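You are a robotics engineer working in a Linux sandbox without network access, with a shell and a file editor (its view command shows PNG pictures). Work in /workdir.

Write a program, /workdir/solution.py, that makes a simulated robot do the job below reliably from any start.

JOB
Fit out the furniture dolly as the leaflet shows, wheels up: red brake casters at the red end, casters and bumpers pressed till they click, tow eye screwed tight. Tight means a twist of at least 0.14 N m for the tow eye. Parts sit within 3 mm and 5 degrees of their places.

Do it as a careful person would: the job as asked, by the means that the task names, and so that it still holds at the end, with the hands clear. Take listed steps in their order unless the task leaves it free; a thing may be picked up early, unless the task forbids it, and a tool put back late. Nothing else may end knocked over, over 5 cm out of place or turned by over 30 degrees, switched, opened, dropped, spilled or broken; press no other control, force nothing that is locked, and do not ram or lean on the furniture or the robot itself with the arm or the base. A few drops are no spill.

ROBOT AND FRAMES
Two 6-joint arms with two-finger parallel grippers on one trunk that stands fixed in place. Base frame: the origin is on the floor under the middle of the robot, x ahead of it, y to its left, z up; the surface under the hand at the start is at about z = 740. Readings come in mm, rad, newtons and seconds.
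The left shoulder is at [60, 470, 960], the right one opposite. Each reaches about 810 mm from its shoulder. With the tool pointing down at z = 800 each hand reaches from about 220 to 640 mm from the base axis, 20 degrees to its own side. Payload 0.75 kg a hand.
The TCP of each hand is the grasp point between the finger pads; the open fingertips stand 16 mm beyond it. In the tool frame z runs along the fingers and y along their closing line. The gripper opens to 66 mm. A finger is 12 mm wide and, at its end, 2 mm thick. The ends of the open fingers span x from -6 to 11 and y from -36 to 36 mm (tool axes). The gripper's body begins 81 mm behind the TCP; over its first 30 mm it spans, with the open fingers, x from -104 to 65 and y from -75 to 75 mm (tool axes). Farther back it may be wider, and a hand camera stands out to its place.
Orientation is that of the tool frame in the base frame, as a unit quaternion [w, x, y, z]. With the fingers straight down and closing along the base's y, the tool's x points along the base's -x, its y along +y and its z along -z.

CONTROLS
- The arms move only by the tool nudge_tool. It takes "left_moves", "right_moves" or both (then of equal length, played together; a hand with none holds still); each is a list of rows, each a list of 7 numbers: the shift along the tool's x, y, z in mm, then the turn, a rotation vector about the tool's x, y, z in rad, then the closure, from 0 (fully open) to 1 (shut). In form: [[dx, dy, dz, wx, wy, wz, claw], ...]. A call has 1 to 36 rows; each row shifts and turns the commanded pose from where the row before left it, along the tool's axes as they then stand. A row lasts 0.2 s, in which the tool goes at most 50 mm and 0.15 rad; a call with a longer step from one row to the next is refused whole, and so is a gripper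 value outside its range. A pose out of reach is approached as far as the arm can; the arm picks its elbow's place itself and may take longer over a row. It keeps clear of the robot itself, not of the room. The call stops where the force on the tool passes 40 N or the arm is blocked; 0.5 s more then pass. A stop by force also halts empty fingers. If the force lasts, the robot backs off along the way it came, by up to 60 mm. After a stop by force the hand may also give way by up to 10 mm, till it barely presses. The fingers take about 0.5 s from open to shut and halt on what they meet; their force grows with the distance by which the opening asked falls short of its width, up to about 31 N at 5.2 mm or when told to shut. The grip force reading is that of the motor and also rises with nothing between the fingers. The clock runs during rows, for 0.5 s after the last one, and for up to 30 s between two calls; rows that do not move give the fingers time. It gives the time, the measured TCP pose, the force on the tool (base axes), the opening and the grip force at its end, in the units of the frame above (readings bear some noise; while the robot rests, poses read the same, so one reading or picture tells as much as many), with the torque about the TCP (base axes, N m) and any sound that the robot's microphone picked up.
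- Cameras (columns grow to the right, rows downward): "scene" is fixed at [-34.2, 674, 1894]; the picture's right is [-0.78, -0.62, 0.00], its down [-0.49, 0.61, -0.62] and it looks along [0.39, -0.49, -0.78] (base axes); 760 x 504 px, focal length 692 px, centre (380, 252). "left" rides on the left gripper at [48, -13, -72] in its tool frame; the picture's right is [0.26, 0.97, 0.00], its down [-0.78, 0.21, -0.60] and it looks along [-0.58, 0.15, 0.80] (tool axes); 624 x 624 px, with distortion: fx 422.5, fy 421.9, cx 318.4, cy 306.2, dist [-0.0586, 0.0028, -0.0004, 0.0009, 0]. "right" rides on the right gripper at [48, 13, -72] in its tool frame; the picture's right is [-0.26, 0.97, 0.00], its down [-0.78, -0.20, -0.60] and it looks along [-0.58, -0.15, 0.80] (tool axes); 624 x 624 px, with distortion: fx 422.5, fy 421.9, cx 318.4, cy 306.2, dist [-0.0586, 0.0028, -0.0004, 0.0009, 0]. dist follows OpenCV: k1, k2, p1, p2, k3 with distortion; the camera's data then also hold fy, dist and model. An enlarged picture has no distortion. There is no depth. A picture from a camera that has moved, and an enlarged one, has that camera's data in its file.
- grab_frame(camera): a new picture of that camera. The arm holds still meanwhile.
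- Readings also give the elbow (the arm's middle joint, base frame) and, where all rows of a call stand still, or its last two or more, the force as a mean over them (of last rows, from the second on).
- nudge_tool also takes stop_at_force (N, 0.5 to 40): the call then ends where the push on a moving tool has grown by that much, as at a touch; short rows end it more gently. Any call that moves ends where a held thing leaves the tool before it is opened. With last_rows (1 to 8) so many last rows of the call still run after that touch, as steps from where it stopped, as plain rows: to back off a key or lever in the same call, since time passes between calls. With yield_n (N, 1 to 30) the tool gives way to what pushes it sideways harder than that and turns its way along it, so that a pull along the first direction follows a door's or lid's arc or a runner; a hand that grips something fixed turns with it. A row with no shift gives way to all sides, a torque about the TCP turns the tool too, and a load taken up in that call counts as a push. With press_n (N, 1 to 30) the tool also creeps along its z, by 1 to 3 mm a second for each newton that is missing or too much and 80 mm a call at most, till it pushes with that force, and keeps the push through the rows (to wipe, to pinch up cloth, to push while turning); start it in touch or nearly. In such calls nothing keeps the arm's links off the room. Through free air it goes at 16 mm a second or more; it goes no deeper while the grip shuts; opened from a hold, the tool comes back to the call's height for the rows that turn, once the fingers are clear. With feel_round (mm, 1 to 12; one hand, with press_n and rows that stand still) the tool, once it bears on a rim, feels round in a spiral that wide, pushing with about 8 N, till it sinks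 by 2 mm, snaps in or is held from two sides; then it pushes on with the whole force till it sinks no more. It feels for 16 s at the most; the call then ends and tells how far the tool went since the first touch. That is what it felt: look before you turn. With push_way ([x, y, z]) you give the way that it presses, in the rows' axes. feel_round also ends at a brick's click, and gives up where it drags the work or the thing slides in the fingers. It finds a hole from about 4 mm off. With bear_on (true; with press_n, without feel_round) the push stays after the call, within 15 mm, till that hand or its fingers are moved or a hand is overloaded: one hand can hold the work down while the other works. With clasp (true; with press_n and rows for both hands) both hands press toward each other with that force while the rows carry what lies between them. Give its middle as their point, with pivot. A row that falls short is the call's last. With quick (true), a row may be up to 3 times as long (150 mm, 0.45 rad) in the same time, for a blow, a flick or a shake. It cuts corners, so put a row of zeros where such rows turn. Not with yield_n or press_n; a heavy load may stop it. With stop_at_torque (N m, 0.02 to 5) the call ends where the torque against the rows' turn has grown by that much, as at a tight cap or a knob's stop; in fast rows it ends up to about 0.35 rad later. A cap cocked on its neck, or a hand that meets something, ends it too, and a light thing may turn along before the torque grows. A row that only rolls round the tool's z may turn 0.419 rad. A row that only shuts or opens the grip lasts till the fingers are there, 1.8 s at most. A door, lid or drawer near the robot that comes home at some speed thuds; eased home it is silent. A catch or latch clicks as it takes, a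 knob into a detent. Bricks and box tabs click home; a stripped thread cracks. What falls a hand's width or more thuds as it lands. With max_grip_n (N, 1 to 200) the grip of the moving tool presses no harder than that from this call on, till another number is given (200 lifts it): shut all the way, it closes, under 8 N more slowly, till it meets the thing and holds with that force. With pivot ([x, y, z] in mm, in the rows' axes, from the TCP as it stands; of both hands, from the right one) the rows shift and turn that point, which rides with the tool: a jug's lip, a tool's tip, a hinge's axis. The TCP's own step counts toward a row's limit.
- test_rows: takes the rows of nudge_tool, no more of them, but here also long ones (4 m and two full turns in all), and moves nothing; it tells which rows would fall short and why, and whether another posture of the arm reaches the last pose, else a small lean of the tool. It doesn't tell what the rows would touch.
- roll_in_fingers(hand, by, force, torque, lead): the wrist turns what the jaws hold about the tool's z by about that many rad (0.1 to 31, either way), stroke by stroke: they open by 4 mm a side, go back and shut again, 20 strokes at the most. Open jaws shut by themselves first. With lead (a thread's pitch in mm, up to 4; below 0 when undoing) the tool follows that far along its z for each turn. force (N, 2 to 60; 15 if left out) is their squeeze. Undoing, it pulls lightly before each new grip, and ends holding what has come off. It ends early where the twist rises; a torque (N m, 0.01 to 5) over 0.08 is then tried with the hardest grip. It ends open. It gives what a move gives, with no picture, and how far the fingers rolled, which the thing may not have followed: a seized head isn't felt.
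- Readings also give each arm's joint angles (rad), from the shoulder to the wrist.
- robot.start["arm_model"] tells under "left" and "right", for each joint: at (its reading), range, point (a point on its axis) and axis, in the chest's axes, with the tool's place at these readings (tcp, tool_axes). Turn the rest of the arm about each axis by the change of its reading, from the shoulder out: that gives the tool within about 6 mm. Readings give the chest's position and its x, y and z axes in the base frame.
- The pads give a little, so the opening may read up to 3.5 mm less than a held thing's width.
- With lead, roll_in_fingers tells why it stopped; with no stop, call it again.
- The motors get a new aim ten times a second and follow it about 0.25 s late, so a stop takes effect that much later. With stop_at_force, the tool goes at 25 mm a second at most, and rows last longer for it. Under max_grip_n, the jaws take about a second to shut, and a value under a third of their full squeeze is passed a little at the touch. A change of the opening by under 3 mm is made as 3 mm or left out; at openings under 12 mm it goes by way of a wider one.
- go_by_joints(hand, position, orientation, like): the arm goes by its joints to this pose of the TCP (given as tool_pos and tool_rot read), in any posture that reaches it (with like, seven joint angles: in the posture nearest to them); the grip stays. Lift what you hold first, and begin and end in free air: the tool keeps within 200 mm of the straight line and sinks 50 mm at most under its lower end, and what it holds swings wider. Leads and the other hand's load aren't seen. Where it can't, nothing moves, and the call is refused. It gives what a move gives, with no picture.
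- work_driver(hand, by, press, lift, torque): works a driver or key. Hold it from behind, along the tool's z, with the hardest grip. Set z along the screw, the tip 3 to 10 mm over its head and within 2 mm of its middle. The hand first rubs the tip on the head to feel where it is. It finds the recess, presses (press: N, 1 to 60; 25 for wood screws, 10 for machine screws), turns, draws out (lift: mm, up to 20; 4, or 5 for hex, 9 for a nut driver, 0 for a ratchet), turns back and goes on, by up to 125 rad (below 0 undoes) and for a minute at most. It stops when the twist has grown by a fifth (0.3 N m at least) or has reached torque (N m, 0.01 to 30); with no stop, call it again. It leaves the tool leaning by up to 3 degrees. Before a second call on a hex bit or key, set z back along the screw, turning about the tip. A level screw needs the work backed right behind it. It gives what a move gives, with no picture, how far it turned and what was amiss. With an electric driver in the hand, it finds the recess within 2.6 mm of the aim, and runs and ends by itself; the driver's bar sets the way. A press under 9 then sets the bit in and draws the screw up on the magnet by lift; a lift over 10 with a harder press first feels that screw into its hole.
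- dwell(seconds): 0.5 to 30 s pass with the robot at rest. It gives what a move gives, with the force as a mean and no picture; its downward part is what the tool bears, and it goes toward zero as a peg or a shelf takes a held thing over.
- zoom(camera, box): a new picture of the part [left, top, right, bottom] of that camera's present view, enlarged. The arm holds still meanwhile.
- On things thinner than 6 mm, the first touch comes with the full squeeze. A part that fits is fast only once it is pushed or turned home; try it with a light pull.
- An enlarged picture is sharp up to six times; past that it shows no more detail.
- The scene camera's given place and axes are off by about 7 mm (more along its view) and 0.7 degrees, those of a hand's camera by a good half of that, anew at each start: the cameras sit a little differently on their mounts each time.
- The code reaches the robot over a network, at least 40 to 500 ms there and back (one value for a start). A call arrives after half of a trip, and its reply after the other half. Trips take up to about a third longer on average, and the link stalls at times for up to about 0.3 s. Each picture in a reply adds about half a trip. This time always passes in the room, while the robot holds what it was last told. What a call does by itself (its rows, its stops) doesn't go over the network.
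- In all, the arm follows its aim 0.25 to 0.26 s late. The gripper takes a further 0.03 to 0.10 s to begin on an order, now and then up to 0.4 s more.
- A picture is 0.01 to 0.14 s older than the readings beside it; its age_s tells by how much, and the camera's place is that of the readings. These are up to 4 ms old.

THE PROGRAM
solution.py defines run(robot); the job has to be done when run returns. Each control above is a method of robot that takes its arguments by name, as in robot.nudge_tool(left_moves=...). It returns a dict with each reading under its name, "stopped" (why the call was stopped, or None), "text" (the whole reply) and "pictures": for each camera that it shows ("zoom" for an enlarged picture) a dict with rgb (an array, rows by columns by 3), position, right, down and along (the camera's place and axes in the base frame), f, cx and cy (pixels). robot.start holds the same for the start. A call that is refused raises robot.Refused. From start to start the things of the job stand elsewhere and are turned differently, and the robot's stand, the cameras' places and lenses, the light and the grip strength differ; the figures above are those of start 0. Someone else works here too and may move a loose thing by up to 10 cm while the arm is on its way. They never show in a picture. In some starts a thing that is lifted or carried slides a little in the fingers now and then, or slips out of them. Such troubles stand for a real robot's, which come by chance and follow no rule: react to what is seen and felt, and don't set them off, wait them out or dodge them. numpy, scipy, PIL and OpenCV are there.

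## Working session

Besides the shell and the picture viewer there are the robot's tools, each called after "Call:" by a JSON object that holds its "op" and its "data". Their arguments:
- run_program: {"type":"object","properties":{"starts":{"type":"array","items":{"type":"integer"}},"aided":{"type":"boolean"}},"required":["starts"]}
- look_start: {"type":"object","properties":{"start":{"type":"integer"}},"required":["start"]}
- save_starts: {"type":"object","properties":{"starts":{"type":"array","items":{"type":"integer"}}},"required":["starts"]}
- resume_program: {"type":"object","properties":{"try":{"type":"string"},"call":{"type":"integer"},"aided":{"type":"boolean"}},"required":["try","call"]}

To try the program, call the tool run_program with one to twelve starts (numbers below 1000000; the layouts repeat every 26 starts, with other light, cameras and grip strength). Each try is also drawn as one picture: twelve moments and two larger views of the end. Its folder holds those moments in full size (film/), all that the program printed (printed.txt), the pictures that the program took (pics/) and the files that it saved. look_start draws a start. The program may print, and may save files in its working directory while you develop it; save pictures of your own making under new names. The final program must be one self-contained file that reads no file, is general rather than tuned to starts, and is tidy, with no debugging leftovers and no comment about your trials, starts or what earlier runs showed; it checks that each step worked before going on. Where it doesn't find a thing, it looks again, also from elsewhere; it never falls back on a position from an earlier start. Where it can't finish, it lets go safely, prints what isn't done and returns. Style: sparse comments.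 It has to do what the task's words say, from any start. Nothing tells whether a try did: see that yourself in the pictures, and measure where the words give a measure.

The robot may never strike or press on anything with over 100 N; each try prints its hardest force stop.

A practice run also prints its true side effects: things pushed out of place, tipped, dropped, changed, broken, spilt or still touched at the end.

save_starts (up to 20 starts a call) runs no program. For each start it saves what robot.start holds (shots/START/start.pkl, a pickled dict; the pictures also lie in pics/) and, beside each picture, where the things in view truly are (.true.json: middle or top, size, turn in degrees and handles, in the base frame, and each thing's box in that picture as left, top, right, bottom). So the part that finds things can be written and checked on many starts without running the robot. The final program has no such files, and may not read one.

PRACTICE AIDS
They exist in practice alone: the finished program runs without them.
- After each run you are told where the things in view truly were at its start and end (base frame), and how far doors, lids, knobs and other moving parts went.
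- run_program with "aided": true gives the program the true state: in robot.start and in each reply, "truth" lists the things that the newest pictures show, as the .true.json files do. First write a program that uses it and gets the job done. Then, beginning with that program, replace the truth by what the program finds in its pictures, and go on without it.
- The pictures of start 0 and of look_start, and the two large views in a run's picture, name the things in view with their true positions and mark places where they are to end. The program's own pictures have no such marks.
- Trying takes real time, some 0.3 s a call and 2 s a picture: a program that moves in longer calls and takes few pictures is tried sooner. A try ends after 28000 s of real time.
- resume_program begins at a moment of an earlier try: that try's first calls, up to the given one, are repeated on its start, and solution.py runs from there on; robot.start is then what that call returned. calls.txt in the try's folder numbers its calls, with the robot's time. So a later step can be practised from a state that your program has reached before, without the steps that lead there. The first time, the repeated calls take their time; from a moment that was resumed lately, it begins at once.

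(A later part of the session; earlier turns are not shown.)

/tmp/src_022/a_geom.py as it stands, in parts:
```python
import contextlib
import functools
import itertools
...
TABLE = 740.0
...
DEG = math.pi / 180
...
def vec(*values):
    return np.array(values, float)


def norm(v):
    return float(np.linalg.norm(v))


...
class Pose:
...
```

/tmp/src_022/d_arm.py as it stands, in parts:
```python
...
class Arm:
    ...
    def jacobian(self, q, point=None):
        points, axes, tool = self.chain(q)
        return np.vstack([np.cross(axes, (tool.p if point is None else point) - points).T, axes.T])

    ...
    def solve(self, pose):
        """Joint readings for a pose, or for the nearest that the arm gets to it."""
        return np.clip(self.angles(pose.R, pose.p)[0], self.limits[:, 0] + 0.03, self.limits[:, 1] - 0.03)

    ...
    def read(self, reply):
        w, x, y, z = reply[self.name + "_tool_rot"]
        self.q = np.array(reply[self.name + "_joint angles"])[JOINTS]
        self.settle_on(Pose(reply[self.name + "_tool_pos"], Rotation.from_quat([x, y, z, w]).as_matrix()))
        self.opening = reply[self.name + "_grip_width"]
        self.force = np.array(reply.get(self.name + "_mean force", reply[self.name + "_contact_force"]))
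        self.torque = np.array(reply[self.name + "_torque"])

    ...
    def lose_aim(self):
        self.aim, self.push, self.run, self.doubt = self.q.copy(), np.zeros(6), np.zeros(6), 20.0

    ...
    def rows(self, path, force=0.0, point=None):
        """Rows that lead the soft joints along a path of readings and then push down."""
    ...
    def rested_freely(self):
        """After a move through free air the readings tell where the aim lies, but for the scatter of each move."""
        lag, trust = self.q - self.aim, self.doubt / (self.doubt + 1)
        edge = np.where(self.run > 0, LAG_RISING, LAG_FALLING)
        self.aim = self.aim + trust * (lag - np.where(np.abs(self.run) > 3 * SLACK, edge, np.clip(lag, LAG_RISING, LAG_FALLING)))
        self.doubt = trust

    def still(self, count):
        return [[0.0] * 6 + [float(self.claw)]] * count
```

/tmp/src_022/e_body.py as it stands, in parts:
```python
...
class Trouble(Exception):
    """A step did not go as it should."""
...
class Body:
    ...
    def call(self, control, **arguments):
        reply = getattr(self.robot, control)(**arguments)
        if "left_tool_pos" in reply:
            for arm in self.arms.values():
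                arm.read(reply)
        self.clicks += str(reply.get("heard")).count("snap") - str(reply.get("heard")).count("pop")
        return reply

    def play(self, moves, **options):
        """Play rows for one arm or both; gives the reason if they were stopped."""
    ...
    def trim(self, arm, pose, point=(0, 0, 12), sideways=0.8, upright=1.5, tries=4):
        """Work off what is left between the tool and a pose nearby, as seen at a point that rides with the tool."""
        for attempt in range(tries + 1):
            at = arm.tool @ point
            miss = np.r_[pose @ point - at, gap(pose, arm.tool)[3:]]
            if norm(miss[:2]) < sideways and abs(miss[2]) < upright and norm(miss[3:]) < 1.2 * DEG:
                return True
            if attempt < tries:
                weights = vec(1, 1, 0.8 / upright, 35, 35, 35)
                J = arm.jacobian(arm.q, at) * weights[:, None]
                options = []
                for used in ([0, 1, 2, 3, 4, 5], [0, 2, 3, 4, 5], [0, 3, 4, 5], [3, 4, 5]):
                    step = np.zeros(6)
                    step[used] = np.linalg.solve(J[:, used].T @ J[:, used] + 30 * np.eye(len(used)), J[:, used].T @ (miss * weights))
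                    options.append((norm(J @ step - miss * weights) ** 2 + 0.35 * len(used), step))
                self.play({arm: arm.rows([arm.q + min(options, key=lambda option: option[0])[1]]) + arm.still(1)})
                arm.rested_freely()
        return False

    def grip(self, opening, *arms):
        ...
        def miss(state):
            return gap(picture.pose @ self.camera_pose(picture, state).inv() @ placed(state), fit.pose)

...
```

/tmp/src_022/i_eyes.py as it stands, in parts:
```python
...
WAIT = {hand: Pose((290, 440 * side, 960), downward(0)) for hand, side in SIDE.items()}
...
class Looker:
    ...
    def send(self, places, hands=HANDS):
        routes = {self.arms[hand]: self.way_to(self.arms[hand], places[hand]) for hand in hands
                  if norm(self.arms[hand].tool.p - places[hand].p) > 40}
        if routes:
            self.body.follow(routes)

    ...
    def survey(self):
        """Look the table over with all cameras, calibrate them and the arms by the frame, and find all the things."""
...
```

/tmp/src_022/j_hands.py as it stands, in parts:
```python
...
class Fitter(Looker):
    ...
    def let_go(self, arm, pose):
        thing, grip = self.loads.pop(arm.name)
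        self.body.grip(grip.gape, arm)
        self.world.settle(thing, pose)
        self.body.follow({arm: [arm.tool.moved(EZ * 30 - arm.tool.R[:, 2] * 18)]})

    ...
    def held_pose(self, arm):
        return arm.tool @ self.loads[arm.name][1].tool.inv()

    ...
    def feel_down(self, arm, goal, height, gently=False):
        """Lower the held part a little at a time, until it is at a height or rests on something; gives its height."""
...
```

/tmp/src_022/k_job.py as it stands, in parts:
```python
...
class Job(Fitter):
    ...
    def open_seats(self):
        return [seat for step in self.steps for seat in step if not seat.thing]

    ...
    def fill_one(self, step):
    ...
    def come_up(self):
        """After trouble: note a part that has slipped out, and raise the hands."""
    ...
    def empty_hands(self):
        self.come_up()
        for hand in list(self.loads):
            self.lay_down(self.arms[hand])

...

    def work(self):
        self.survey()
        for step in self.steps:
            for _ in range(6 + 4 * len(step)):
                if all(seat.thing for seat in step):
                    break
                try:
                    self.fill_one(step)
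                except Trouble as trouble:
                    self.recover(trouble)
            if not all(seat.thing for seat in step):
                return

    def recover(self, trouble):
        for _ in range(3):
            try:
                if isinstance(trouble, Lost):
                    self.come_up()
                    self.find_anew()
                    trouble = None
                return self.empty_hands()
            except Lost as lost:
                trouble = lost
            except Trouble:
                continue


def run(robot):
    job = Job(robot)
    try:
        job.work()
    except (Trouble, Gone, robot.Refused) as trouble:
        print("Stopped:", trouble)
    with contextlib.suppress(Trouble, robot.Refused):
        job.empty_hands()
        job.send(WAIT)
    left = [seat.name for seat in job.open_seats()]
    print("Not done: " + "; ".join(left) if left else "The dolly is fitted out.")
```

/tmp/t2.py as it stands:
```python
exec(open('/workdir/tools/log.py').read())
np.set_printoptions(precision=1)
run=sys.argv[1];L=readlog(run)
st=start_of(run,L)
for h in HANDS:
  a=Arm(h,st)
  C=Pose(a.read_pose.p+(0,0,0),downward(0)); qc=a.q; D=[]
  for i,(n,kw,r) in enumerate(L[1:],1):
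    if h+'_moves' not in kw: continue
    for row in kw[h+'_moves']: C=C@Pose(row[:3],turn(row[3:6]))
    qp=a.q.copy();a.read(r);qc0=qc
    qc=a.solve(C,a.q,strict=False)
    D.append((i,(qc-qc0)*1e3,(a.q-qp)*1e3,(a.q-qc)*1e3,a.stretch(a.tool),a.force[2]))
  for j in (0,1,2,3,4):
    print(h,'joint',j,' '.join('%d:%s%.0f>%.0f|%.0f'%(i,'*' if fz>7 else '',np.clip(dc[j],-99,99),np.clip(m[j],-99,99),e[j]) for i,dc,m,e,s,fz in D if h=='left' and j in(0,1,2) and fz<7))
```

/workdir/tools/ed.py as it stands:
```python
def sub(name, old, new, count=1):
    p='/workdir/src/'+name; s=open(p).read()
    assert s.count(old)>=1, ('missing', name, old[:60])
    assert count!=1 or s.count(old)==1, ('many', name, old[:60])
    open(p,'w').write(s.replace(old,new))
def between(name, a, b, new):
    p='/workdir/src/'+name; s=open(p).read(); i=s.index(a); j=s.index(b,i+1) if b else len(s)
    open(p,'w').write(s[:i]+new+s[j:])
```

```bash
cd /workdir; cat src/[a-x]_*.py > /tmp/all.py; python3 - <<'E'
import ast,re,collections
src=open('/tmp/all.py').read(); T=ast.parse(src)
words=collections.Counter(re.findall(r'[A-Za-z_]\w*',src))
for n in ast.walk(T):
    if isinstance(n,(ast.FunctionDef,ast.ClassDef)) and words[n.name]<2: print('unused def',n.name)
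loads=collections.Counter(n.id for n in ast.walk(T) if isinstance(n,ast.Name) and isinstance(n.ctx,ast.Load))
for n in T.body:
    if isinstance(n,ast.Assign):
        for m in ast.walk(n.targets[0]):
            if isinstance(m,ast.Name) and not loads[m.id]: print('unused const',m.id)
al=collections.Counter(n.attr for n in ast.walk(T) if isinstance(n,ast.Attribute) and isinstance(n.ctx,ast.Load))
for n in ast.walk(T):
    if isinstance(n,ast.Attribute) and isinstance(n.ctx,ast.Store) and not al[n.attr]: print('unused attr',n.attr,n.lineno)
for f in ast.walk(T):
    if isinstance(f,ast.FunctionDef):
        st={n.id for n in ast.walk(f) if isinstance(n,ast.Name) and isinstance(n.ctx,ast.Store)}|{a.arg for a in f.args.args}
        ld={n.id for n in ast.walk(f) if isinstance(n,ast.Name) and isinstance(n.ctx,ast.Load)}
        u=st-ld-{'_','self'}
        if u: print('unused local',f.name,u)
L=src.split('\n'); print('max len',max(map(len,L)),sum(len(l)>140 for l in L),sum(len(l)>130 for l in L),sum(len(l)>120 for l in L))
print('comment lines',sum('#' in l for l in L),'docstrings',src.count('"""')//2)
E
grep -n "#" /tmp/all.py | cut -c1-190
```

```text
unused def __matmul__
max len 144 2 34 107
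comment lines 49 docstrings 138
18:# ---------------------------------------------------------------- geometry
163:# ---------------------------------------------------------------- shapes
254:# ---------------------------------------------------------------- fitting a shape to a picture
284:        # Steel that faces down or sideways mirrors what lies behind it, a little darker.
422:# ---------------------------------------------------------------- the things, in their own axes (mm)
509:# ---------------------------------------------------------------- one arm
513:STIFFNESS = vec(70, 220, 250, 50, 60, 10)           # N m per rad
514:LAG_RISING = vec(-3, -15, -7, -3, -4, -3) / 1000    # reading less aim, of a joint that has just moved that way
516:SLACK = vec(1, 2, 2, 2, 2, 4) / 1000                # smaller moves of a joint are not tried
517:LONGEST = 600.0                                     # from the shoulder to the wrist
540:        self.errors = np.zeros(15)   # joint offsets, shift of the stand, shift and turn of the camera
700:# ---------------------------------------------------------------- both arms, the cameras and their calibration
755:        self.clicks = 0                    # parts heard to snap in, less those heard to pop out
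907:# ---------------------------------------------------------------- finding things in a picture
1041:        if looks.paint in SHINY:           # steel takes any tone: all that stands out from the bare table may be it
1120:# ---------------------------------------------------------------- what stands on the table
1123:PLAIN, FAINT = ("brake caster", "bumper", "bushing"), ("plain caster", "eye")   # the faint ones are as grey as the table
1298:        # Behind and to the right of the job's things stand the leaflet and other work.
1343:        # What lies the wrong way up or round is turned in two steps.
1365:# ---------------------------------------------------------------- ways to hold a part and to bring it to its place
1367:PINCH = vec(3, 0, 11)                      # where the fingertips hold a part, in the tool's axes
1368:FACES = 6.3                                # the opening on the faces of the eye's ring
1369:GAPE = 24.0                                # how much wider than a part the fingers open for it
1371:TWIST = 24                                 # degrees by which a bushing is turned to ease it in
1410:        # The camera sees a part's tip best when it is on the lower side of a leaning hand.
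1434:# With the wheel on the camera's side a caster hides its stem, so those grips cost more.
1464:        # For the fingers, then for the hand's body: heights widened by a margin, and the cost of dipping into them.
1529:        if mounting and thing.kind == "bushing":           # the arm must be free to twist it on to a neighbouring goal
1589:# ---------------------------------------------------------------- the places on the frame, and moving the frame into reach
1717:    # The frame goes straight, or first toward the robot and then sideways and round.
1737:# ---------------------------------------------------------------- moving about and looking
1741:# Places of the left hand, with its yaw and tilt, from which the table is first looked over; the right one's mirror them.
1761:        self.loads = {}                    # for a hand that holds a part: the part and the grip
1762:        self.last_seen = None              # where a part has just gone missing
1895:        # A part on its side looks much alike in several poses, so all of them are tried.
2046:            return False                   # held by its faces, the eye shows too little of itself
2059:            # Between the pads a part can slide and swing, but not move across them; a great change needs good grounds.
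2073:# ---------------------------------------------------------------- taking, placing, pressing and screwing
2075:# How far a part enters its seat, and how far its leading end lies below its origin.
2078:HOVER, RISE = 5.0, 6.0                     # how far over its hole a part is lined up, and the run-up above that
2081:BEARING = 5.8                              # N as read; with less, a hand that stands still is only held by its joints' friction
2082:PRESSES = (11, 17, 22, 27, 32)             # N, one after the other until the part clicks
2083:TIGHT = 0.42                               # N m as read, the joint's friction included
2273:            # Stirring would swing the smaller parts in the fingers.
2353:        # A touch on the rail beside the insert tells the height that the eye must sink below.
2404:            # The fingers close across the ring, the wrist as far back as it goes.
2504:# ---------------------------------------------------------------- the job
2506:LEEWAY = 44.0                              # mm by which a block may end out of its place
2637:        # A part that already stands in its seat is worked on there, but taken out every third time.
```

```bash
cd /workdir; cat tools/ed.py; python3 - <<'E'
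exec(open('tools/ed.py').read())
sub('e_body.py','''            if attempt < tries:
                weights = vec(1, 1, 0.8 / upright, 35, 35, 35)
                J = arm.jacobian(arm.q, at) * weights[:, None]
                options = []
                for used in ([0, 1, 2, 3, 4, 5], [0, 2, 3, 4, 5], [0, 3, 4, 5], [3, 4, 5]):
                    step = np.zeros(6)
                    step[used] = np.linalg.solve(J[:, used].T @ J[:, used] + 30 * np.eye(len(used)), J[:, used].T @ (miss * weights))
                    options.append((norm(J @ step - miss * weights) ** 2 + 0.35 * len(used), step))
                self.play({arm: arm.rows([arm.q + min(options, key=lambda option: option[0])[1]]) + arm.still(1)})
                arm.rested_freely()
        return False
''','''            weights, options = vec(1, 1, 0.8 / upright, 35, 35, 35), []
            J = arm.jacobian(arm.q, at) * weights[:, None]
            for used in ([0, 1, 2, 3, 4, 5], [0, 2, 3, 4, 5], [0, 3, 4, 5], [3, 4, 5]):
                step = np.zeros(6)
                step[used] = np.linalg.solve(J[:, used].T @ J[:, used] + 30 * np.eye(len(used)), J[:, used].T @ (miss * weights))
                options.append((norm(J @ step - miss * weights) ** 2 + 0.35 * len(used), step))
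            self.play({arm: arm.rows([arm.q + min(options, key=lambda option: option[0])[1]]) + arm.still(1)})
            arm.rested_freely()
''')
sub('e_body.py','''        for attempt in range(tries + 1):
''','''        for _ in range(tries):
''')
sub('e_body.py','''            if norm(miss[:2]) < sideways and abs(miss[2]) < upright and norm(miss[3:]) < 1.2 * DEG:
                return True
''','''            landed = miss[2] < -4 and arm.force[2] > 18
            if landed or norm(miss[:2]) < sideways and abs(miss[2]) < upright and norm(miss[3:]) < 1.2 * DEG:
                return
''')
sub('e_body.py','''        reply = getattr(self.robot, control)(**arguments)
''','''        try:
            reply = getattr(self.robot, control)(**arguments)
        except self.robot.Refused as refusal:
            for arm in self.arms.values():
                arm.lose_aim()
            raise Trouble(str(refusal)) from refusal
''')
E
grep -n "trim(" src/*.py | cut -c1-150
```

```text
def sub(name, old, new, count=1):
    p='/workdir/src/'+name; s=open(p).read()
    assert s.count(old)>=1, ('missing', name, old[:60])
    assert count!=1 or s.count(old)==1, ('many', name, old[:60])
    open(p,'w').write(s.replace(old,new))
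def between(name, a, b, new):
    p='/workdir/src/'+name; s=open(p).read(); i=s.index(a); j=s.index(b,i+1) if b else len(s)
    open(p,'w').write(s[:i]+new+s[j:])
src/e_body.py:118:    def trim(self, arm, pose, point=(0, 0, 12), sideways=0.8, upright=1.5, tries=4):
src/j_hands.py:48:        body.trim(arm, target, PINCH, sideways=1.3)
src/j_hands.py:245:            self.body.trim(arm, self.hold_at(arm, pose.moved(EZ * 10)), sideways=3, upright=4)
src/j_hands.py:339:            body.trim(arm, hold, sideways=1.5, upright=2.5, tries=3)
src/j_hands.py:391:        body.trim(taker, target, PINCH, sideways=1.3)
src/j_hands.py:415:            body.trim(arm, (frame @ tool).moved(EZ * 18), PINCH, sideways=1.2, upright=3)
src/j_hands.py:417:            body.trim(arm, frame @ tool, PINCH, sideways=2.5, upright=2.5)
```

```bash
cd /workdir; python3 - <<'E'
exec(open('tools/ed.py').read())
between('k_job.py','    def work(self):','    def recover(','''    def work(self):
        try:
            self.survey()
        except Trouble:
            self.come_up()
            self.survey()
        for step in self.steps:
            for _ in range(6 + 4 * len(step)):
                if all(seat.thing for seat in step):
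                    break
                try:
                    self.fill_one(step)
                except Trouble as trouble:
                    self.recover(trouble)
            if not all(seat.thing for seat in step):
                return

''')
between('k_job.py','def run(robot):',None,'''def run(robot):
    job = Job(robot)
    try:
        job.work()
    except (Trouble, Gone) as trouble:
        print("Stopped:", trouble)
    with contextlib.suppress(Trouble):
        job.withdraw()
    left = [seat.name for seat in job.open_seats()]
    print("Not done: " + "; ".join(left) if left else "The dolly is fitted out.")
''')
sub('k_job.py','''            except Trouble:
                continue

''','''            except Trouble:
                continue

    def withdraw(self):
        """End with empty hands, clear of the work. A part for which no place is found is lowered where it is."""
        with contextlib.suppress(Trouble):
            self.empty_hands()
        for arm in [self.arms[hand] for hand in self.loads]:
            held = self.held_pose(arm)
            with contextlib.suppress(Trouble):
                self.feel_down(arm, Pose((*held.p[:2], TABLE), held.R), 0, gently=True)
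            self.let_go(arm, self.held_pose(arm))
        self.send(WAIT)

''')
sub('a_geom.py','import contextlib\n','''"""Fits out the furniture dolly: bumpers, tow eye, bushings, plain casters, brake casters."""
import contextlib
''')
E
cat src/[a-x]_*.py > /tmp/all.py; python3 - <<'E'
import ast
T=ast.parse(open('/tmp/all.py').read())
for n in ast.walk(T):
    if isinstance(n,(ast.FunctionDef,ast.ClassDef)) and ast.get_docstring(n): print(n.name,'|',ast.get_docstring(n)[:60])
E
```

```text
swing | The shortest rotation that takes direction a to direction b.
tilt_of | The angle between a pose's z and straight up.
Picture | A camera picture with its lens and the camera's pose as give
rebound | How steeply rays rise once a mirror has turned them.
Solid | A convex body of one colour.
cast | What the rays meet first among (solids, pose) pairs: distanc
Edges | Points on the visible edges of a shape, with the change of c
spread | Covariance of a pose's error: a shift in mm and a turn in de
about | The same covariance told at a point that lies `lever` from t
slide | Turns of the line of sight, up to `radius` pixels, that lay 
refine | Least squares on the edges' offsets, held to the prior pose 
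locate | The best fit of a shape near any of the guessed poses; one f
Arm | Kinematics and readings of one arm. Poses are true ones, by 
downward | Fingers down with the camera looking along `yaw`; a tilt swi
colour_cast | Gains that make the picture's plain grey surfaces grey.
Trouble | A step did not go as it should.
Lost | The frame or a block is not where it was, or the hand has me
resting | The pose in which a thing rests on a level with this directi
Looks | How a kind of thing is sought: the colour and size of its te
look_alikes | A pose, and the other in which the thing has much the same o
gleam | Shift the eye by up to `play` mm to where the picture shows 
find_eye | The best fit of the eye near any of the guessed poses, by it
Evidence | A picture set against the things already known; what they le
Thing | A block or a part. One that sits on the frame keeps its pose
Find | What one picture suggests, and its fits in the pictures that
first_edge | The first place at which the tone changes along the whole of
composed | Every pose of one stack applied to every pose of another.
Grip | The tool's pose in the axes of the part that it holds.
at_work | The grips as the hand stands when it fits the part: however 
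Relief | The heights of all that a hand must keep clear of.
clashes | The cost of two hands holding one part at once, for each pai
caster_clashes | A caster held by its wheel swings, so it is neither given no
Route | The cheapest way of a part to any of some poses: at once, se
Hole | A pose for a part in the frame or a block, which goes along 
leaflet_steps | The seats to fill, step by step.
reach_cost | How hard it is for an arm to fill a seat at each pose of the
room_beside | How far points lie outside the frame at each of its places (
borne | Whether the table is right under this point of the frame.
Shift | A slide of the frame along a path, the parts that lie in its
shifts_for | Slides of the frame that bring a seat into reach, and the la
Looker | Takes the hands about over the table and keeps what is known
Slid | The part has moved in the fingers so far that its way has to
Gone | A part is nowhere to be found.
pixels | Pixels of points given in the camera's own axes.
rays | Directions of pixels in the camera's own axes.
hit | Distance along each unit ray, infinite for a miss, and the n
distance | Roughly how far outside the points lie.
response | How well the picture shows each edge at these pixels (edges 
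shapes | The hand and the long links, roughly, as (solids, pose) pair
angles | Joint readings, elbow up, for tool poses, and how far each w
solve | Joint readings for a pose, or for the nearest that the arm g
strain | How awkward tool poses are for the arm; infinite beyond its 
settle_on | Sharpen the rounded joint readings with a reading of the too
line | Joint readings along a straight line of the TCP, a row apart
give | How far the joints' aims must lead them for the tool to push
rows | Rows that lead the soft joints along a path of readings and 
relaxed | Rows that take the load off the joints. Of a push a little i
twist | A row that turns the aim about the tool's z, whether or not 
stride | How far the aim may be lowered at a time without pressing ha
rolled | Joint readings, a row apart, for a turn about the tool's z.
rested_freely | After a move through free air the readings tell where the ai
doubt_arm | The readings are off by a little more or less in each postur
play | Play rows for one arm or both; gives the reason if they were
follow | Lead arms in straight lines through poses, pausing at the co
trim | Work off what is left between the tool and a pose nearby, as
grip | Set the fingers; an opening of 0 grips. Before they let go, 
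aim | Give a picture its camera's pose by the present calibration.
learn | Kalman update from a fit of something whose pose follows fro
calibrate_mount | Find how the camera sits on its mount from the open fingers 
misfit | Negative log likelihood of the picture's tones for a paint; 
seeds | Pixels where a patch of the telling colour is, within the ar
match | Shift a thing by up to `play` mm to where its colours explai
trace | The same by a thing's edges, for a grey one whose place is k
best_of | The pose among the guesses that both colours and edges bear 
search | Fits of a kind of thing: upright in the given holes, and res
holes | The free holes in which this kind of part can stand.
settle | Note where a loose thing is. On the frame it goes along with
level | A function for the height of what a part could rest on at a 
finds | What a picture suggests of the missing things of these kinds
map_table | Find the table's edges, where it is bare, and the job's area
on_table | Poses of a part at bare places on the table, spread out, tho
rests | Poses in which a part may be set down on its way; in the fra
hazard | The cost of leaving a part at each of these points: on the t
__init__ | `mounts` is the greatest lean of the hand, in degrees, at wh
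cost | How awkward each grip is at each pose of a part, and a littl
widen | Take in the ways by a resting place or the other hand, unles
ways | For each kind of next step, the whole cost by the part's nex
first | The cost from where the part lies, and the hand and grip to 
next | The cost from the grip held now, the step to take, the part'
way_to | Poses that lead up, across and down to a goal, clear of the 
overlook | A picture of a point from above, by whichever attitude of th
surroundings | What may hide or back a thing in a picture: the things on th
see_frame | Learn from the frame in a picture; tells whether it is seen.
check_frame | The same from close by, where the hand's place beside the fr
see | The fit of a thing within `play` mm of where it is expected.
see_block | The fit of a block, also if it has been moved.
review | Refit the loose things that a hand's picture shows.
confirm | Make sure of where a part lies. One that is not there, nor c
belief | How sure a find is once the sharpest pictures of its place a
take_in | Accept finds, the surest first; what one explains no longer 
gather | Find missing things in pictures, some kinds after others, an
scene_views | The scene camera's whole picture, then enlarged ones of the 
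sweep | Pictures of the whole table by all cameras; a hand whose cam
find_frame | Find the frame where most of the pictures agree, and calibra
find_anew | Look the table over again for the frame and what may have be
search | Look for the missing parts of these kinds: where one was las
survey | Look the table over with all cameras, calibrate them and the
check_load | Fit the held part in the fingers; tells whether it has slid 
grasp | Grip a part by the hand and grip that suit where it is going
lift | Raise a held part. In the frame a little is tried first, and
hold_at | The tool's pose that has the held part at this pose. An upri
lower | Lead the held part to a height over its goal, first up by `r
stir | Push lightly while the waist and the wrist lead the part's t
wriggle | Turn the held part a little about its axis, where it is; giv
feel_down | Lower the held part a little at a time, until it is at a hei
peck | Come down on a hole's rim as rehearsed and feel on for some 
sight | Look at the held part and its hole; tells whether the frame 
approach | Stop on the way to a hole where the held part hides the leas
line_up | Bring the held part over its hole by sight, and rehearse the
enter | Start the held part into its hole, unless it is in already; 
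ease_down | Set a bushing straight by sight, and twist it where it binds
stand_in | Leave the held part standing in a hole; tells whether it was
set_down | Leave the held part at a resting place.
sits | How far above its seat a part is seen to sit; None if it is 
start_eye | Put the eye's tip into the insert and turn it till the threa
screw_in | Start the eye's thread, then turn it half a turn at a time u
screw_on | Go on with an eye that already stands in the insert.
see_eye_in | Find how the eye stands in the insert; gives its height, or 
wind | Roll the wrist on to an angle; tells whether the eye came ti
slide_frame | Take the frame by its rails with both hands and draw it alon
bring | Carry a part to one of the poses that `goals` gives and do `
cheapest | The loose part that is easiest to bring to a seat, and the c
draw_near | Where no hand can hold the eye plumb, draw its block a littl
shift_frame | Move the frame if that makes a seat much easier to fill; tel
next_seat | The farthest seat first, so that nothing is in the way; of t
come_up | After trouble: note a part that has slipped out, and raise t
lay_down | Put the held part back, or on the table in a way that it res
withdraw | End with empty hands, clear of the work. A part for which no
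goals | The ring ends in line with the arm, so that the fingers may 
```

```bash
cd /workdir; python3 - <<'E'
import ast,glob
drop=set('''swing tilt_of Picture Solid Trouble Gone colour_cast leaflet_steps room_beside borne Looker pixels rays distance shapes line rolled
follow aim seeds search holes level finds review see see_block see_frame find_anew scene_views overlook surroundings grasp set_down screw_on screw_in
slide_frame lay_down cheapest shift_frame find_eye Find first_edge composed Shift reach_cost hazard ways taking twist stride give misfit best_of on_table
map_table gather find_frame calibrate_mount stir peck line_up sight come_up survey widen Hole'''.split())
drop-= {'Trouble','Gone','stride','give','stir','sight','line_up','Hole','see_frame','shift_frame','hazard'}
n0=0
for p in sorted(glob.glob('src/*.py')):
    s=open(p).read(); L=s.split('\n'); kill=[]
    for n in ast.walk(ast.parse(s)):
        if isinstance(n,(ast.FunctionDef,ast.ClassDef)) and ast.get_docstring(n) and n.name in drop and len(n.body)>1:
            i=n.body[0].lineno-1; kill.append(i)
            if isinstance(n,ast.ClassDef) and L[i+1]=='': kill.append(i+1)
    n0+=len(kill)
    open(p,'w').write('\n'.join(l for i,l in enumerate(L) if i not in kill))
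print(n0)
E
cat src/[a-x]_*.py > solution.py; python3 -m py_compile solution.py; wc -l solution.py; grep -c '"""' solution.py; (time timeout 500 python3 tools/p.py 63) 2>&1 | tail -8
```

```text
61
2682 solution.py
84
   eye: L0(0.4) s442; 
   bushin: L30(0.1) s534; L18(0.0) s490; L18(0.0) s404; L18(0.0) s373; 
   plain : R28(4.2) >(437,-106,32/0) L38(0.9) s509; R105(5.3) =L28 s414; 
   brake : R28(0.0) s514; R-70(10.8) >(328,-170,16/92) R105(5.3) =L28 s469;

real	0m18.674s
user	0m28.583s
sys	0m1.050s
```

```bash
cd /workdir; sed -n '1,3p;45,47p' runs/022_start111/calls.txt | cut -c1-400; ls runs/022_start111/pics | head -8; ls runs/022_start111/pics | wc -l; du -sh runs; df -h /workdir | tail -1; rm -rf /tmp/src_023; cp -r src /tmp/src_023
```

```text
1 8.4 s nudge_tool
2 8.6 s grab_frame
3 8.8 s zoom
45 124.5 s grab_frame
46 127.2 s nudge_tool
47 127.4 s grab_frame
000_left.json
000_left.png
000_right.json
000_right.png
000_scene.json
000_scene.png
003_scene.json
003_scene.png
304
7.0G	runs
/dev/vda        252G   10G   72G  13% /
```

Call:
{"op": "run_program", "data": {"starts": [13,14,15,16,17,18,19]}}

```text
start 13: the program ran to its end; ended at 2039 s after 893 calls; force stops 1, the hardest at 40 N; side effects: none; picture: runs/023_start13/film.png
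truly, at the start (base frame, mm): dolly frame middle [467.0, -21.0, 760.0], turned 167.0 degrees; caster bushing middle [329.0, 298.0, 759.0], turned 129.0 degrees; caster bushing middle [465.0, 169.0, 764.0], turned -159.0 degrees; caster bushing middle [606.0, 233.0, 759.0], turned -66.0 degrees; caster bushing middle [632.0, 173.0, 759.0], turned -13.0 degrees; plain caster middle [463.0, -202.0, 756.0], turned 84.0 degrees; plain caster middle [482.0, -366.0, 784.0], turned 3.0 degrees; brake caster middle [569.0, -292.0, 784.0], turned 3.0 degrees; brake caster middle [572.0, -362.0, 784.0], turned 3.0 degrees; end bumper middle [330.0, 186.0, 753.0], turned -21.0 degrees; end bumper middle [344.0, -248.0, 753.0], turned 135.0 degrees; tow eye middle [545.0, 234.0, 789.0], turned -90.0 degrees; caster wheel middle [497.0, -194.0, 753.0], turned to 0.0 degrees (shut 0.0, open 360.0); caster wheel middle [494.0, -366.0, 817.0], turned to -0.0 degrees (shut 0.0, open 360.0); caster wheel middle [571.0, -292.0, 817.0], turned to 0.0 degrees (shut 0.0, open 360.0); bushing block middle [490.0, 235.0, 757.0], turned -90.0 degrees
truly, at the end (base frame, mm): dolly frame middle [416.0, 24.0, 760.0], turned 153.0 degrees; caster bushing middle [489.0, -107.0, 772.0], turned 39.0 degrees; caster bushing middle [343.0, 154.0, 772.0], turned 22.0 degrees; caster bushing middle [565.0, 40.0, 772.0], turned -78.0 degrees; caster bushing middle [267.0, 8.0, 772.0], turned 17.0 degrees; plain caster middle [490.0, -109.0, 801.0], turned -64.0 degrees; plain caster middle [567.0, 42.0, 801.0], turned 57.0 degrees; brake caster middle [350.0, 164.0, 801.0], turned 56.0 degrees; brake caster middle [274.0, 18.0, 801.0], turned 56.0 degrees; end bumper middle [281.0, 94.0,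 775.0], turned 153.0 degrees; end bumper middle [551.0, -46.0, 775.0], turned -27.0 degrees; tow eye middle [454.0, 96.0, 796.0], turned -67.0 degrees; worn brake middle [330.0, -575.0, 756.0], turned 90.0 degrees; scrap tray middle [480.0, -472.0, 754.0], turned -90.0 degrees; caster wheel middle [351.0, 166.0, 834.0], turned to 0.0 degrees (shut 0.0, open 360.0); tension knob middle [330.0, -670.0, 752.0], turned 90.0 degrees
truly, parts that move: caster wheel turns from 0 (shut) to 360 (open) degrees: 0 at the start, -0.1 to 0 on the way, -0.1 at the end; caster wheel turns from 0 (shut) to 360 (open) degrees: -0 at the start, -0 to -0 on the way, -0 at the end; caster wheel turns from 0 (shut) to 360 (open) degrees: 0 at the start, 0 to 0 on the way, -0 at the end; caster wheel turns from 0 (shut) to 360 (open) degrees: -0 at the start, -0 to -0 on the way, 0 at the end; caster wheel turns from 0 (shut) to 360 (open) degrees: 0 at the start, 0 to 0 on the way, -0 at the end; caster wheel turns from 0 (shut) to 360 (open) degrees: 0 at the start, 0 to 0 on the way, 0 at the end; caster wheel turns from 0 (shut) to 360 (open) degrees: -0 at the start, -0 to -0 on the way, -0 at the end; caster wheel turns from 0 (shut) to 360 (open) degrees: -0 at the start, -0 to -0 on the way, -0 at the end
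The dolly is fitted out.

start 14: the program ran to its end; ended at 1607 s after 665 calls; force stops 0; side effects: none; picture: runs/023_start14/film.png
truly, at the start (base frame, mm): dolly frame middle [527.0, -51.0, 760.0], turned -1.0 degrees; caster bushing middle [302.0, 247.0, 759.0], turned -138.0 degrees; caster bushing middle [285.0, -52.0, 759.0], turned 42.0 degrees; caster bushing middle [284.0, 42.0, 759.0], turned -77.0 degrees; caster bushing middle [650.0, 140.0, 759.0], turned 179.0 degrees; plain caster middle [425.0, -216.0, 775.0], turned -94.0 degrees; plain caster middle [481.0, -387.0, 756.0], turned 54.0 degrees; brake caster middle [532.0, -255.0, 784.0], turned 0.0 degrees; brake caster middle [532.0, -325.0, 784.0], turned 0.0 degrees; end bumper middle [348.0, 165.0, 753.0], turned 126.0 degrees; end bumper middle [311.0, -218.0, 753.0], turned 16.0 degrees; tow eye middle [557.0, 212.0, 789.0], turned -83.0 degrees; caster wheel middle [435.0, -240.0, 799.0], turned to -2.8 degrees (shut 0.0, open 360.0); caster wheel middle [534.0, -255.0, 817.0], turned to 0.0 degrees (shut 0.0, open 360.0); caster wheel middle [534.0, -325.0, 817.0], turned to 0.0 degrees (shut 0.0, open 360.0); caster block middle [480.0, -290.0, 757.0], turned -90.0 degrees
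truly, at the end (base frame, mm): dolly frame middle [410.0, -7.0, 760.0], turned -26.0 degrees; caster bushing middle [486.0, -135.0, 772.0], turned -68.0 degrees; caster bushing middle [261.0, -25.0, 772.0], turned -6.0 degrees; caster bushing middle [559.0, 13.0, 772.0], turned -4.0 degrees; caster bushing middle [333.0, 123.0, 772.0], turned -151.0 degrees; plain caster middle [479.0, -188.0, 758.0], turned 34.0 degrees; plain caster middle [331.0, 123.0, 801.0], turned 166.0 degrees; brake caster middle [533.0, -254.0, 784.0], turned -3.0 degrees; brake caster middle [530.0, -324.0, 784.0], turned -3.0 degrees; end bumper middle [546.0, -74.0, 775.0], turned 153.0 degrees; end bumper middle [273.0, 60.0, 775.0], turned -27.0 degrees; tow eye middle [373.0, -81.0, 796.0], turned -90.0 degrees; worn brake middle [330.0, -575.0, 756.0], turned 90.0 degrees; scrap tray middle [480.0, -473.0, 754.0], turned -90.0 degrees; caster wheel middle [532.0, -324.0, 817.0], turned to 0.0 degrees (shut 0.0, open 360.0); tension knob middle [330.0, -670.0, 752.0], turned 90.0 degrees
truly, parts that move: caster wheel turns from 0 (shut) to 360 (open) degrees: -2.8 at the start, -2.8 to -2.8 on the way, -2.8 at the end; caster wheel turns from 0 (shut) to 360 (open) degrees: 0 at the start, 0 to 0 on the way, 0 at the end; caster wheel turns from 0 (shut) to 360 (open) degrees: 0 at the start, 0 to 0 on the way, 0 at the end; caster wheel turns from 0 (shut) to 360 (open) degrees: -2.8 at the start, -2.8 to 0 on the way, 0 at the end; caster wheel turns from 0 (shut) to 360 (open) degrees: -0.3 at the start, -0.3 to -0.3 on the way, -0.3 at the end; caster wheel turns from 0 (shut) to 360 (open) degrees: -0.4 at the start, -0.4 to -0.4 on the way, -0.4 at the end; caster wheel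 turns from 0 (shut) to 360 (open) degrees: 0 at the start, 0 to 0 on the way, 0 at the end; caster wheel turns from 0 (shut) to 360 (open) degrees: -0 at the start, -0 to -0 on the way, -0 at the end
Stopped: no plain caster is to be found
Not done: a plain caster at the plain end; a brake caster at the red end; a brake caster at the red end

start 15: the program ran to its end; ended at 1692 s after 723 calls; force stops 0; side effects: none; picture: runs/023_start15/film.png
truly, at the start (base frame, mm): dolly frame middle [553.0, 11.0, 760.0], turned -97.0 degrees; caster bushing middle [663.0, 237.0, 759.0], turned -68.0 degrees; caster bushing middle [376.0, 134.0, 759.0], turned -147.0 degrees; caster bushing middle [310.0, 166.0, 759.0], turned -4.0 degrees; caster bushing middle [455.0, 360.0, 759.0], turned -24.0 degrees; plain caster middle [493.0, -205.0, 784.0], turned 0.0 degrees; plain caster middle [493.0, -275.0, 784.0], turned 0.0 degrees; brake caster middle [582.0, -205.0, 784.0], turned 0.0 degrees; brake caster middle [569.0, -345.0, 767.0], turned -119.0 degrees; end bumper middle [354.0, 270.0, 753.0], turned 134.0 degrees; end bumper middle [357.0, -159.0, 753.0], turned 166.0 degrees; tow eye middle [602.0, 260.0, 789.0], turned -92.0 degrees; caster wheel middle [504.0, -205.0, 817.0], turned to -0.0 degrees (shut 0.0, open 360.0); caster wheel middle [504.0, -275.0, 817.0], turned to -0.0 degrees (shut 0.0, open 360.0); caster wheel middle [584.0, -205.0, 817.0], turned to 0.0 degrees (shut 0.0, open 360.0); caster block middle [530.0, -240.0, 757.0], turned -90.0 degrees
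truly, at the end (base frame, mm): dolly frame middle [399.0, -5.0, 760.0], turned -83.0 degrees; caster bushing middle [301.0, 109.0, 772.0], turned -3.0 degrees; caster bushing middle [465.0, 130.0, 772.0], turned -20.0 degrees; caster bushing middle [496.0, -119.0, 772.0], turned -42.0 degrees; caster bushing middle [332.0, -139.0, 772.0], turned 37.0 degrees; plain caster middle [467.0, 132.0, 801.0], turned 60.0 degrees; plain caster middle [303.0, 111.0, 801.0], turned 63.0 degrees; brake caster middle [506.0, -111.0, 801.0], turned 37.0 degrees; brake caster middle [569.0, -345.0, 767.0], turned -119.0 degrees; end bumper middle [380.0, 146.0, 775.0], turned -83.0 degrees; tow eye middle [317.0, -15.0, 796.0], turned -83.0 degrees; worn brake middle [380.0, -525.0, 756.0], turned 90.0 degrees; tension knob middle [380.0, -620.0, 752.0], turned 90.0 degrees; scrap tray middle [530.0, -424.0, 754.0], turned -91.0 degrees; film dispenser stand middle [505.0, -575.0, 817.0], turned -90.0 degrees; caster wheel middle [570.0, -367.0, 792.0], turned to 2.5 degrees (shut 0.0, open 360.0)
truly, parts that move: caster wheel turns from 0 (shut) to 360 (open) degrees: -0 at the start, -0 to -0 on the way, -0 at the end; caster wheel turns from 0 (shut) to 360 (open) degrees: -0 at the start, -0 to -0 on the way, 0 at the end; caster wheel turns from 0 (shut) to 360 (open) degrees: 0 at the start, 0 to 0 on the way, -0 at the end; caster wheel turns from 0 (shut) to 360 (open) degrees: -0 at the start, -0 to 2.5 on the way, 2.5 at the end; caster wheel turns from 0 (shut) to 360 (open) degrees: 2.5 at the start, 2.5 to 2.5 on the way, 2.5 at the end; caster wheel turns from 0 (shut) to 360 (open) degrees: -0 at the start, -0 to -0 on the way, -0 at the end; caster wheel turns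 from 0 (shut) to 360 (open) degrees: -0 at the start, -0 to -0 on the way, -0 at the end; caster wheel turns from 0 (shut) to 360 (open) degrees: 0 at the start, 0 to 0 on the way, 0 at the end
Stopped: no brake caster is to be found
Not done: a brake caster at the red end

start 16: the program ran to its end; ended at 863 s after 438 calls; force stops 0; side effects: none; picture: runs/023_start16/film.png
truly, at the start (base frame, mm): dolly frame middle [460.0, 75.0, 760.0], turned -90.0 degrees; caster bushing middle [279.0, 150.0, 759.0], turned -31.0 degrees; caster bushing middle [640.0, 247.0, 759.0], turned 36.0 degrees; caster bushing middle [643.0, 185.0, 759.0], turned 25.0 degrees; caster bushing middle [653.0, 107.0, 759.0], turned -9.0 degrees; plain caster middle [575.0, -152.0, 784.0], turned -22.0 degrees; plain caster middle [549.0, -217.0, 784.0], turned -22.0 degrees; brake caster middle [658.0, -185.0, 784.0], turned -22.0 degrees; brake caster middle [600.0, -258.0, 784.0], turned 77.0 degrees; end bumper middle [363.0, 371.0, 753.0], turned -117.0 degrees; end bumper middle [419.0, -213.0, 753.0], turned -175.0 degrees; tow eye middle [564.0, 319.0, 789.0], turned -92.0 degrees; bushing block middle [509.0, 321.0, 757.0], turned -92.0 degrees; caster wheel middle [585.0, -156.0, 817.0], turned to -0.0 degrees (shut 0.0, open 360.0); caster wheel middle [559.0, -221.0, 817.0], turned to -0.0 degrees (shut 0.0, open 360.0); caster wheel middle [600.0, -256.0, 817.0], turned to 0.0 degrees (shut 0.0, open 360.0)
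truly, at the end (base frame, mm): dolly frame middle [352.0, -75.0, 760.0], turned -90.0 degrees; caster bushing middle [435.0, -199.0, 772.0], turned 71.0 degrees; caster bushing middle [270.0, -200.0, 772.0], turned -23.0 degrees; caster bushing middle [434.0, 51.0, 772.0], turned 56.0 degrees; caster bushing middle [269.0, 51.0, 772.0], turned -110.0 degrees; plain caster middle [270.0, 53.0, 801.0], turned 78.0 degrees; plain caster middle [436.0, 53.0, 801.0], turned 54.0 degrees; brake caster middle [274.0, -211.0, 801.0], turned -66.0 degrees; brake caster middle [424.0, -193.0, 801.0], turned 150.0 degrees; end bumper middle [352.0, 77.0, 775.0], turned 90.0 degrees; end bumper middle [352.0, -227.0, 775.0], turned -90.0 degrees; tow eye middle [270.0, -75.0, 796.0], turned -75.0 degrees; worn brake middle [330.0, -475.0, 756.0], turned 90.0 degrees; tension knob middle [330.0, -570.0, 752.0], turned 90.0 degrees; caster wheel middle [275.0, -213.0, 834.0], turned to -0.0 degrees (shut 0.0, open 360.0); film dispenser stand middle [455.0, -525.0, 817.0], turned -90.0 degrees
truly, parts that move: caster wheel turns from 0 (shut) to 360 (open) degrees: -0 at the start, -0 to -0 on the way, -0 at the end; caster wheel turns from 0 (shut) to 360 (open) degrees: -0 at the start, -0 to -0 on the way, -0 at the end; caster wheel turns from 0 (shut) to 360 (open) degrees: 0 at the start, 0 to 0 on the way, 0 at the end; caster wheel turns from 0 (shut) to 360 (open) degrees: -0 at the start, -0 to -0 on the way, -0 at the end; caster wheel turns from 0 (shut) to 360 (open) degrees: 0 at the start, 0 to 0 on the way, 0 at the end; caster wheel turns from 0 (shut) to 360 (open) degrees: -0 at the start, -0 to -0 on the way, -0 at the end; caster wheel turns from 0 (shut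) to 360 (open) degrees: 0 at the start, 0 to 0 on the way, 0 at the end; caster wheel turns from 0 (shut) to 360 (open) degrees: 0 at the start, 0 to 0 on the way, 0 at the end
The dolly is fitted out.

start 17: the program ran to its end; ended at 2010 s after 817 calls; force stops 0; side effects: none; picture: runs/023_start17/film.png
truly, at the start (base frame, mm): dolly frame middle [555.0, 10.0, 760.0], turned -178.0 degrees; caster bushing middle [340.0, -53.0, 759.0], turned -172.0 degrees; caster bushing middle [366.0, 289.0, 759.0], turned -30.0 degrees; caster bushing middle [385.0, 225.0, 759.0], turned -85.0 degrees; caster bushing middle [612.0, 304.0, 759.0], turned 81.0 degrees; plain caster middle [575.0, -197.0, 784.0], turned -26.0 degrees; plain caster middle [536.0, -300.0, 776.0], turned 70.0 degrees; brake caster middle [655.0, -236.0, 784.0], turned -26.0 degrees; brake caster middle [624.0, -299.0, 784.0], turned -26.0 degrees; end bumper middle [361.0, 171.0, 753.0], turned -84.0 degrees; end bumper middle [436.0, -156.0, 753.0], turned 87.0 degrees; tow eye middle [607.0, 213.0, 789.0], turned -82.0 degrees; bushing block middle [553.0, 207.0, 757.0], turned -82.0 degrees; caster wheel middle [585.0, -202.0, 817.0], turned to -0.0 degrees (shut 0.0, open 360.0); caster wheel middle [555.0, -282.0, 799.0], turned to -0.3 degrees (shut 0.0, open 360.0); caster block middle [593.0, -245.0, 757.0], turned -116.0 degrees
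truly, at the end (base frame, mm): dolly frame middle [434.0, -6.0, 760.0], turned -178.0 degrees; caster bushing middle [312.0, -92.0, 772.0], turned -143.0 degrees; caster bushing middle [557.0, 80.0, 772.0], turned 60.0 degrees; caster bushing middle [307.0, 73.0, 772.0], turned -160.0 degrees; caster bushing middle [562.0, -84.0, 772.0], turned 57.0 degrees; plain caster middle [559.0, 82.0, 801.0], turned 37.0 degrees; plain caster middle [536.0, -300.0, 776.0], turned 69.0 degrees; brake caster middle [654.0, -236.0, 784.0], turned -25.0 degrees; brake caster middle [624.0, -299.0, 784.0], turned -25.0 degrees; end bumper middle [282.0, -10.0, 775.0], turned -178.0 degrees; end bumper middle [586.0, -2.0, 775.0], turned -178.0 degrees; tow eye middle [431.0, 77.0, 796.0], turned 131.0 degrees; worn brake middle [380.0, -575.0, 756.0], turned 90.0 degrees; tension knob middle [380.0, -670.0, 752.0], turned 90.0 degrees; scrap tray middle [530.0, -472.0, 754.0], turned -90.0 degrees; caster wheel middle [555.0, -283.0, 799.0], turned to -0.4 degrees (shut 0.0, open 360.0)
truly, parts that move: caster wheel turns from 0 (shut) to 360 (open) degrees: -0 at the start, -0 to -0 on the way, -0 at the end; caster wheel turns from 0 (shut) to 360 (open) degrees: -0.3 at the start, -0.6 to -0.3 on the way, -0.6 at the end; caster wheel turns from 0 (shut) to 360 (open) degrees: -0 at the start, -0.4 to -0 on the way, -0.4 at the end; caster wheel turns from 0 (shut) to 360 (open) degrees: 0 at the start, 0 to 0 on the way, -0 at the end; caster wheel turns from 0 (shut) to 360 (open) degrees: 0 at the start, 0 to 0 on the way, 0 at the end; caster wheel turns from 0 (shut) to 360 (open) degrees: -0 at the start, -0 to -0 on the way, -0 at the end; caster wheel turns from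 0 (shut) to 360 (open) degrees: -0 at the start, -0 to -0 on the way, -0 at the end; caster wheel turns from 0 (shut) to 360 (open) degrees: -0.4 at the start, -0.4 to -0.4 on the way, -0.4 at the end
Stopped: no plain caster is to be found
Not done: a plain caster at the plain end; a brake caster at the red end; a brake caster at the red end

start 18: the program ran to its end; ended at 1214 s after 587 calls; force stops 0; side effects: none; picture: runs/023_start18/film.png
truly, at the start (base frame, mm): dolly frame middle [453.0, 11.0, 760.0], turned -90.0 degrees; caster bushing middle [589.0, 277.0, 759.0], turned -44.0 degrees; caster bushing middle [612.0, 4.0, 759.0], turned -40.0 degrees; caster bushing middle [299.0, 364.0, 759.0], turned -160.0 degrees; caster bushing middle [269.0, 108.0, 759.0], turned -146.0 degrees; plain caster middle [443.0, -205.0, 784.0], turned 0.0 degrees; plain caster middle [316.0, -332.0, 756.0], turned -165.0 degrees; brake caster middle [532.0, -205.0, 784.0], turned 0.0 degrees; brake caster middle [488.0, -331.0, 754.0], turned 77.0 degrees; end bumper middle [315.0, 281.0, 753.0], turned 53.0 degrees; end bumper middle [337.0, -220.0, 753.0], turned -97.0 degrees; tow eye middle [520.0, 271.0, 789.0], turned -99.0 degrees; caster wheel middle [454.0, -205.0, 817.0], turned to -0.0 degrees (shut 0.0, open 360.0); caster wheel middle [534.0, -205.0, 817.0], turned to 0.0 degrees (shut 0.0, open 360.0); bushing block middle [466.0, 280.0, 757.0], turned -99.0 degrees; caster block middle [480.0, -240.0, 757.0], turned -90.0 degrees
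truly, at the end (base frame, mm): dolly frame middle [341.0, 7.0, 760.0], turned -90.0 degrees; caster bushing middle [258.0, -118.0, 772.0], turned -110.0 degrees; caster bushing middle [259.0, 132.0, 772.0], turned -144.0 degrees; caster bushing middle [424.0, 131.0, 772.0], turned 61.0 degrees; caster bushing middle [422.0, -119.0, 772.0], turned 170.0 degrees; plain caster middle [425.0, 133.0, 801.0], turned 54.0 degrees; plain caster middle [259.0, 135.0, 801.0], turned 78.0 degrees; brake caster middle [429.0, -109.0, 801.0], turned 54.0 degrees; brake caster middle [262.0, -129.0, 801.0], turned -65.0 degrees; end bumper middle [342.0, 159.0, 775.0], turned -90.0 degrees; end bumper middle [340.0, -145.0, 775.0], turned -90.0 degrees; worn brake middle [330.0, -525.0, 756.0], turned 90.0 degrees; tension knob middle [330.0, -620.0, 752.0], turned 90.0 degrees; scrap tray middle [480.0, -422.0, 754.0], turned -90.0 degrees; film dispenser stand middle [455.0, -575.0, 817.0], turned -90.0 degrees; bushing block middle [460.0, 281.0, 757.0], turned -98.0 degrees
truly, parts that move: caster wheel turns from 0 (shut) to 360 (open) degrees: -0 at the start, -0 to -0 on the way, 0 at the end; caster wheel turns from 0 (shut) to 360 (open) degrees: 0 at the start, 0 to 0 on the way, 0 at the end; caster wheel turns from 0 (shut) to 360 (open) degrees: 0 at the start, -0.3 to 0 on the way, -0.2 at the end; caster wheel turns from 0 (shut) to 360 (open) degrees: -0 at the start, -0 to -0 on the way, -0 at the end; caster wheel turns from 0 (shut) to 360 (open) degrees: 0 at the start, 0 to 0 on the way, 0 at the end; caster wheel turns from 0 (shut) to 360 (open) degrees: -0 at the start, -0 to -0 on the way, -0 at the end; caster wheel turns from 0 (shut) to 360 (open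) degrees: 0 at the start, 0 to 0 on the way, 0 at the end; caster wheel turns from 0 (shut) to 360 (open) degrees: -0 at the start, -0 to -0 on the way, -0 at the end
The dolly is fitted out.

start 19: the program ran to its end; ended at 1168 s after 599 calls; force stops 1, the hardest at 40 N; side effects: none; picture: runs/023_start19/film.png
truly, at the start (base frame, mm): dolly frame middle [578.0, 35.0, 760.0], turned 177.0 degrees; caster bushing middle [447.0, 233.0, 759.0], turned -10.0 degrees; caster bushing middle [449.0, -145.0, 759.0], turned 38.0 degrees; caster bushing middle [347.0, 288.0, 759.0], turned 30.0 degrees; caster bushing middle [571.0, 305.0, 759.0], turned 126.0 degrees; plain caster middle [483.0, -304.0, 784.0], turned 12.0 degrees; plain caster middle [497.0, -372.0, 784.0], turned 12.0 degrees; brake caster middle [520.0, -170.0, 754.0], turned -4.0 degrees; brake caster middle [585.0, -354.0, 784.0], turned 12.0 degrees; end bumper middle [361.0, 211.0, 753.0], turned 137.0 degrees; end bumper middle [349.0, -214.0, 753.0], turned -142.0 degrees; tow eye middle [630.0, 230.0, 789.0], turned -88.0 degrees; caster wheel middle [494.0, -301.0, 817.0], turned to -0.0 degrees (shut 0.0, open 360.0); bushing block middle [575.0, 229.0, 757.0], turned -88.0 degrees; caster wheel middle [520.0, -203.0, 754.0], turned to -0.0 degrees (shut 0.0, open 360.0); caster wheel middle [508.0, -370.0, 817.0], turned to -0.0 degrees (shut 0.0, open 360.0)
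truly, at the end (base frame, mm): dolly frame middle [458.0, 52.0, 760.0], turned 150.0 degrees; caster bushing middle [608.0, 61.0, 772.0], turned -157.0 degrees; caster bushing middle [525.0, -82.0, 772.0], turned 123.0 degrees; caster bushing middle [308.0, 43.0, 772.0], turned -110.0 degrees; caster bushing middle [391.0, 186.0, 772.0], turned -103.0 degrees; plain caster middle [527.0, -81.0, 801.0], turned 30.0 degrees; plain caster middle [609.0, 58.0, 801.0], turned -66.0 degrees; brake caster middle [314.0, 32.0, 801.0], turned -66.0 degrees; brake caster middle [386.0, 175.0, 801.0], turned -114.0 degrees; end bumper middle [327.0, 128.0, 775.0], turned -30.0 degrees; end bumper middle [590.0, -24.0, 775.0], turned -30.0 degrees; tow eye middle [500.0, 123.0, 796.0], turned -61.0 degrees; worn brake middle [380.0, -575.0, 756.0], turned 90.0 degrees; caster wheel middle [386.0, 173.0, 834.0], turned to -0.1 degrees (shut 0.0, open 360.0); tension knob middle [380.0, -670.0, 752.0], turned 90.0 degrees; scrap tray middle [530.0, -472.0, 754.0], turned -90.0 degrees
truly, parts that move: caster wheel turns from 0 (shut) to 360 (open) degrees: -0 at the start, -0 to -0 on the way, -0 at the end; caster wheel turns from 0 (shut) to 360 (open) degrees: -0 at the start, -0 to -0 on the way, -0 at the end; caster wheel turns from 0 (shut) to 360 (open) degrees: -0 at the start, -0 to -0 on the way, -0 at the end; caster wheel turns from 0 (shut) to 360 (open) degrees: -0 at the start, -0.1 to -0 on the way, -0.1 at the end; caster wheel turns from 0 (shut) to 360 (open) degrees: 0 at the start, 0 to 0 on the way, -0 at the end; caster wheel turns from 0 (shut) to 360 (open) degrees: -0 at the start, -0 to -0 on the way, -0 at the end; caster wheel turns from 0 (shut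) to 360 (open) degrees: 0 at the start, 0 to 0 on the way, 0 at the end; caster wheel turns from 0 (shut) to 360 (open) degrees: -0 at the start, -0 to -0 on the way, -0 at the end
The dolly is fitted out.
```

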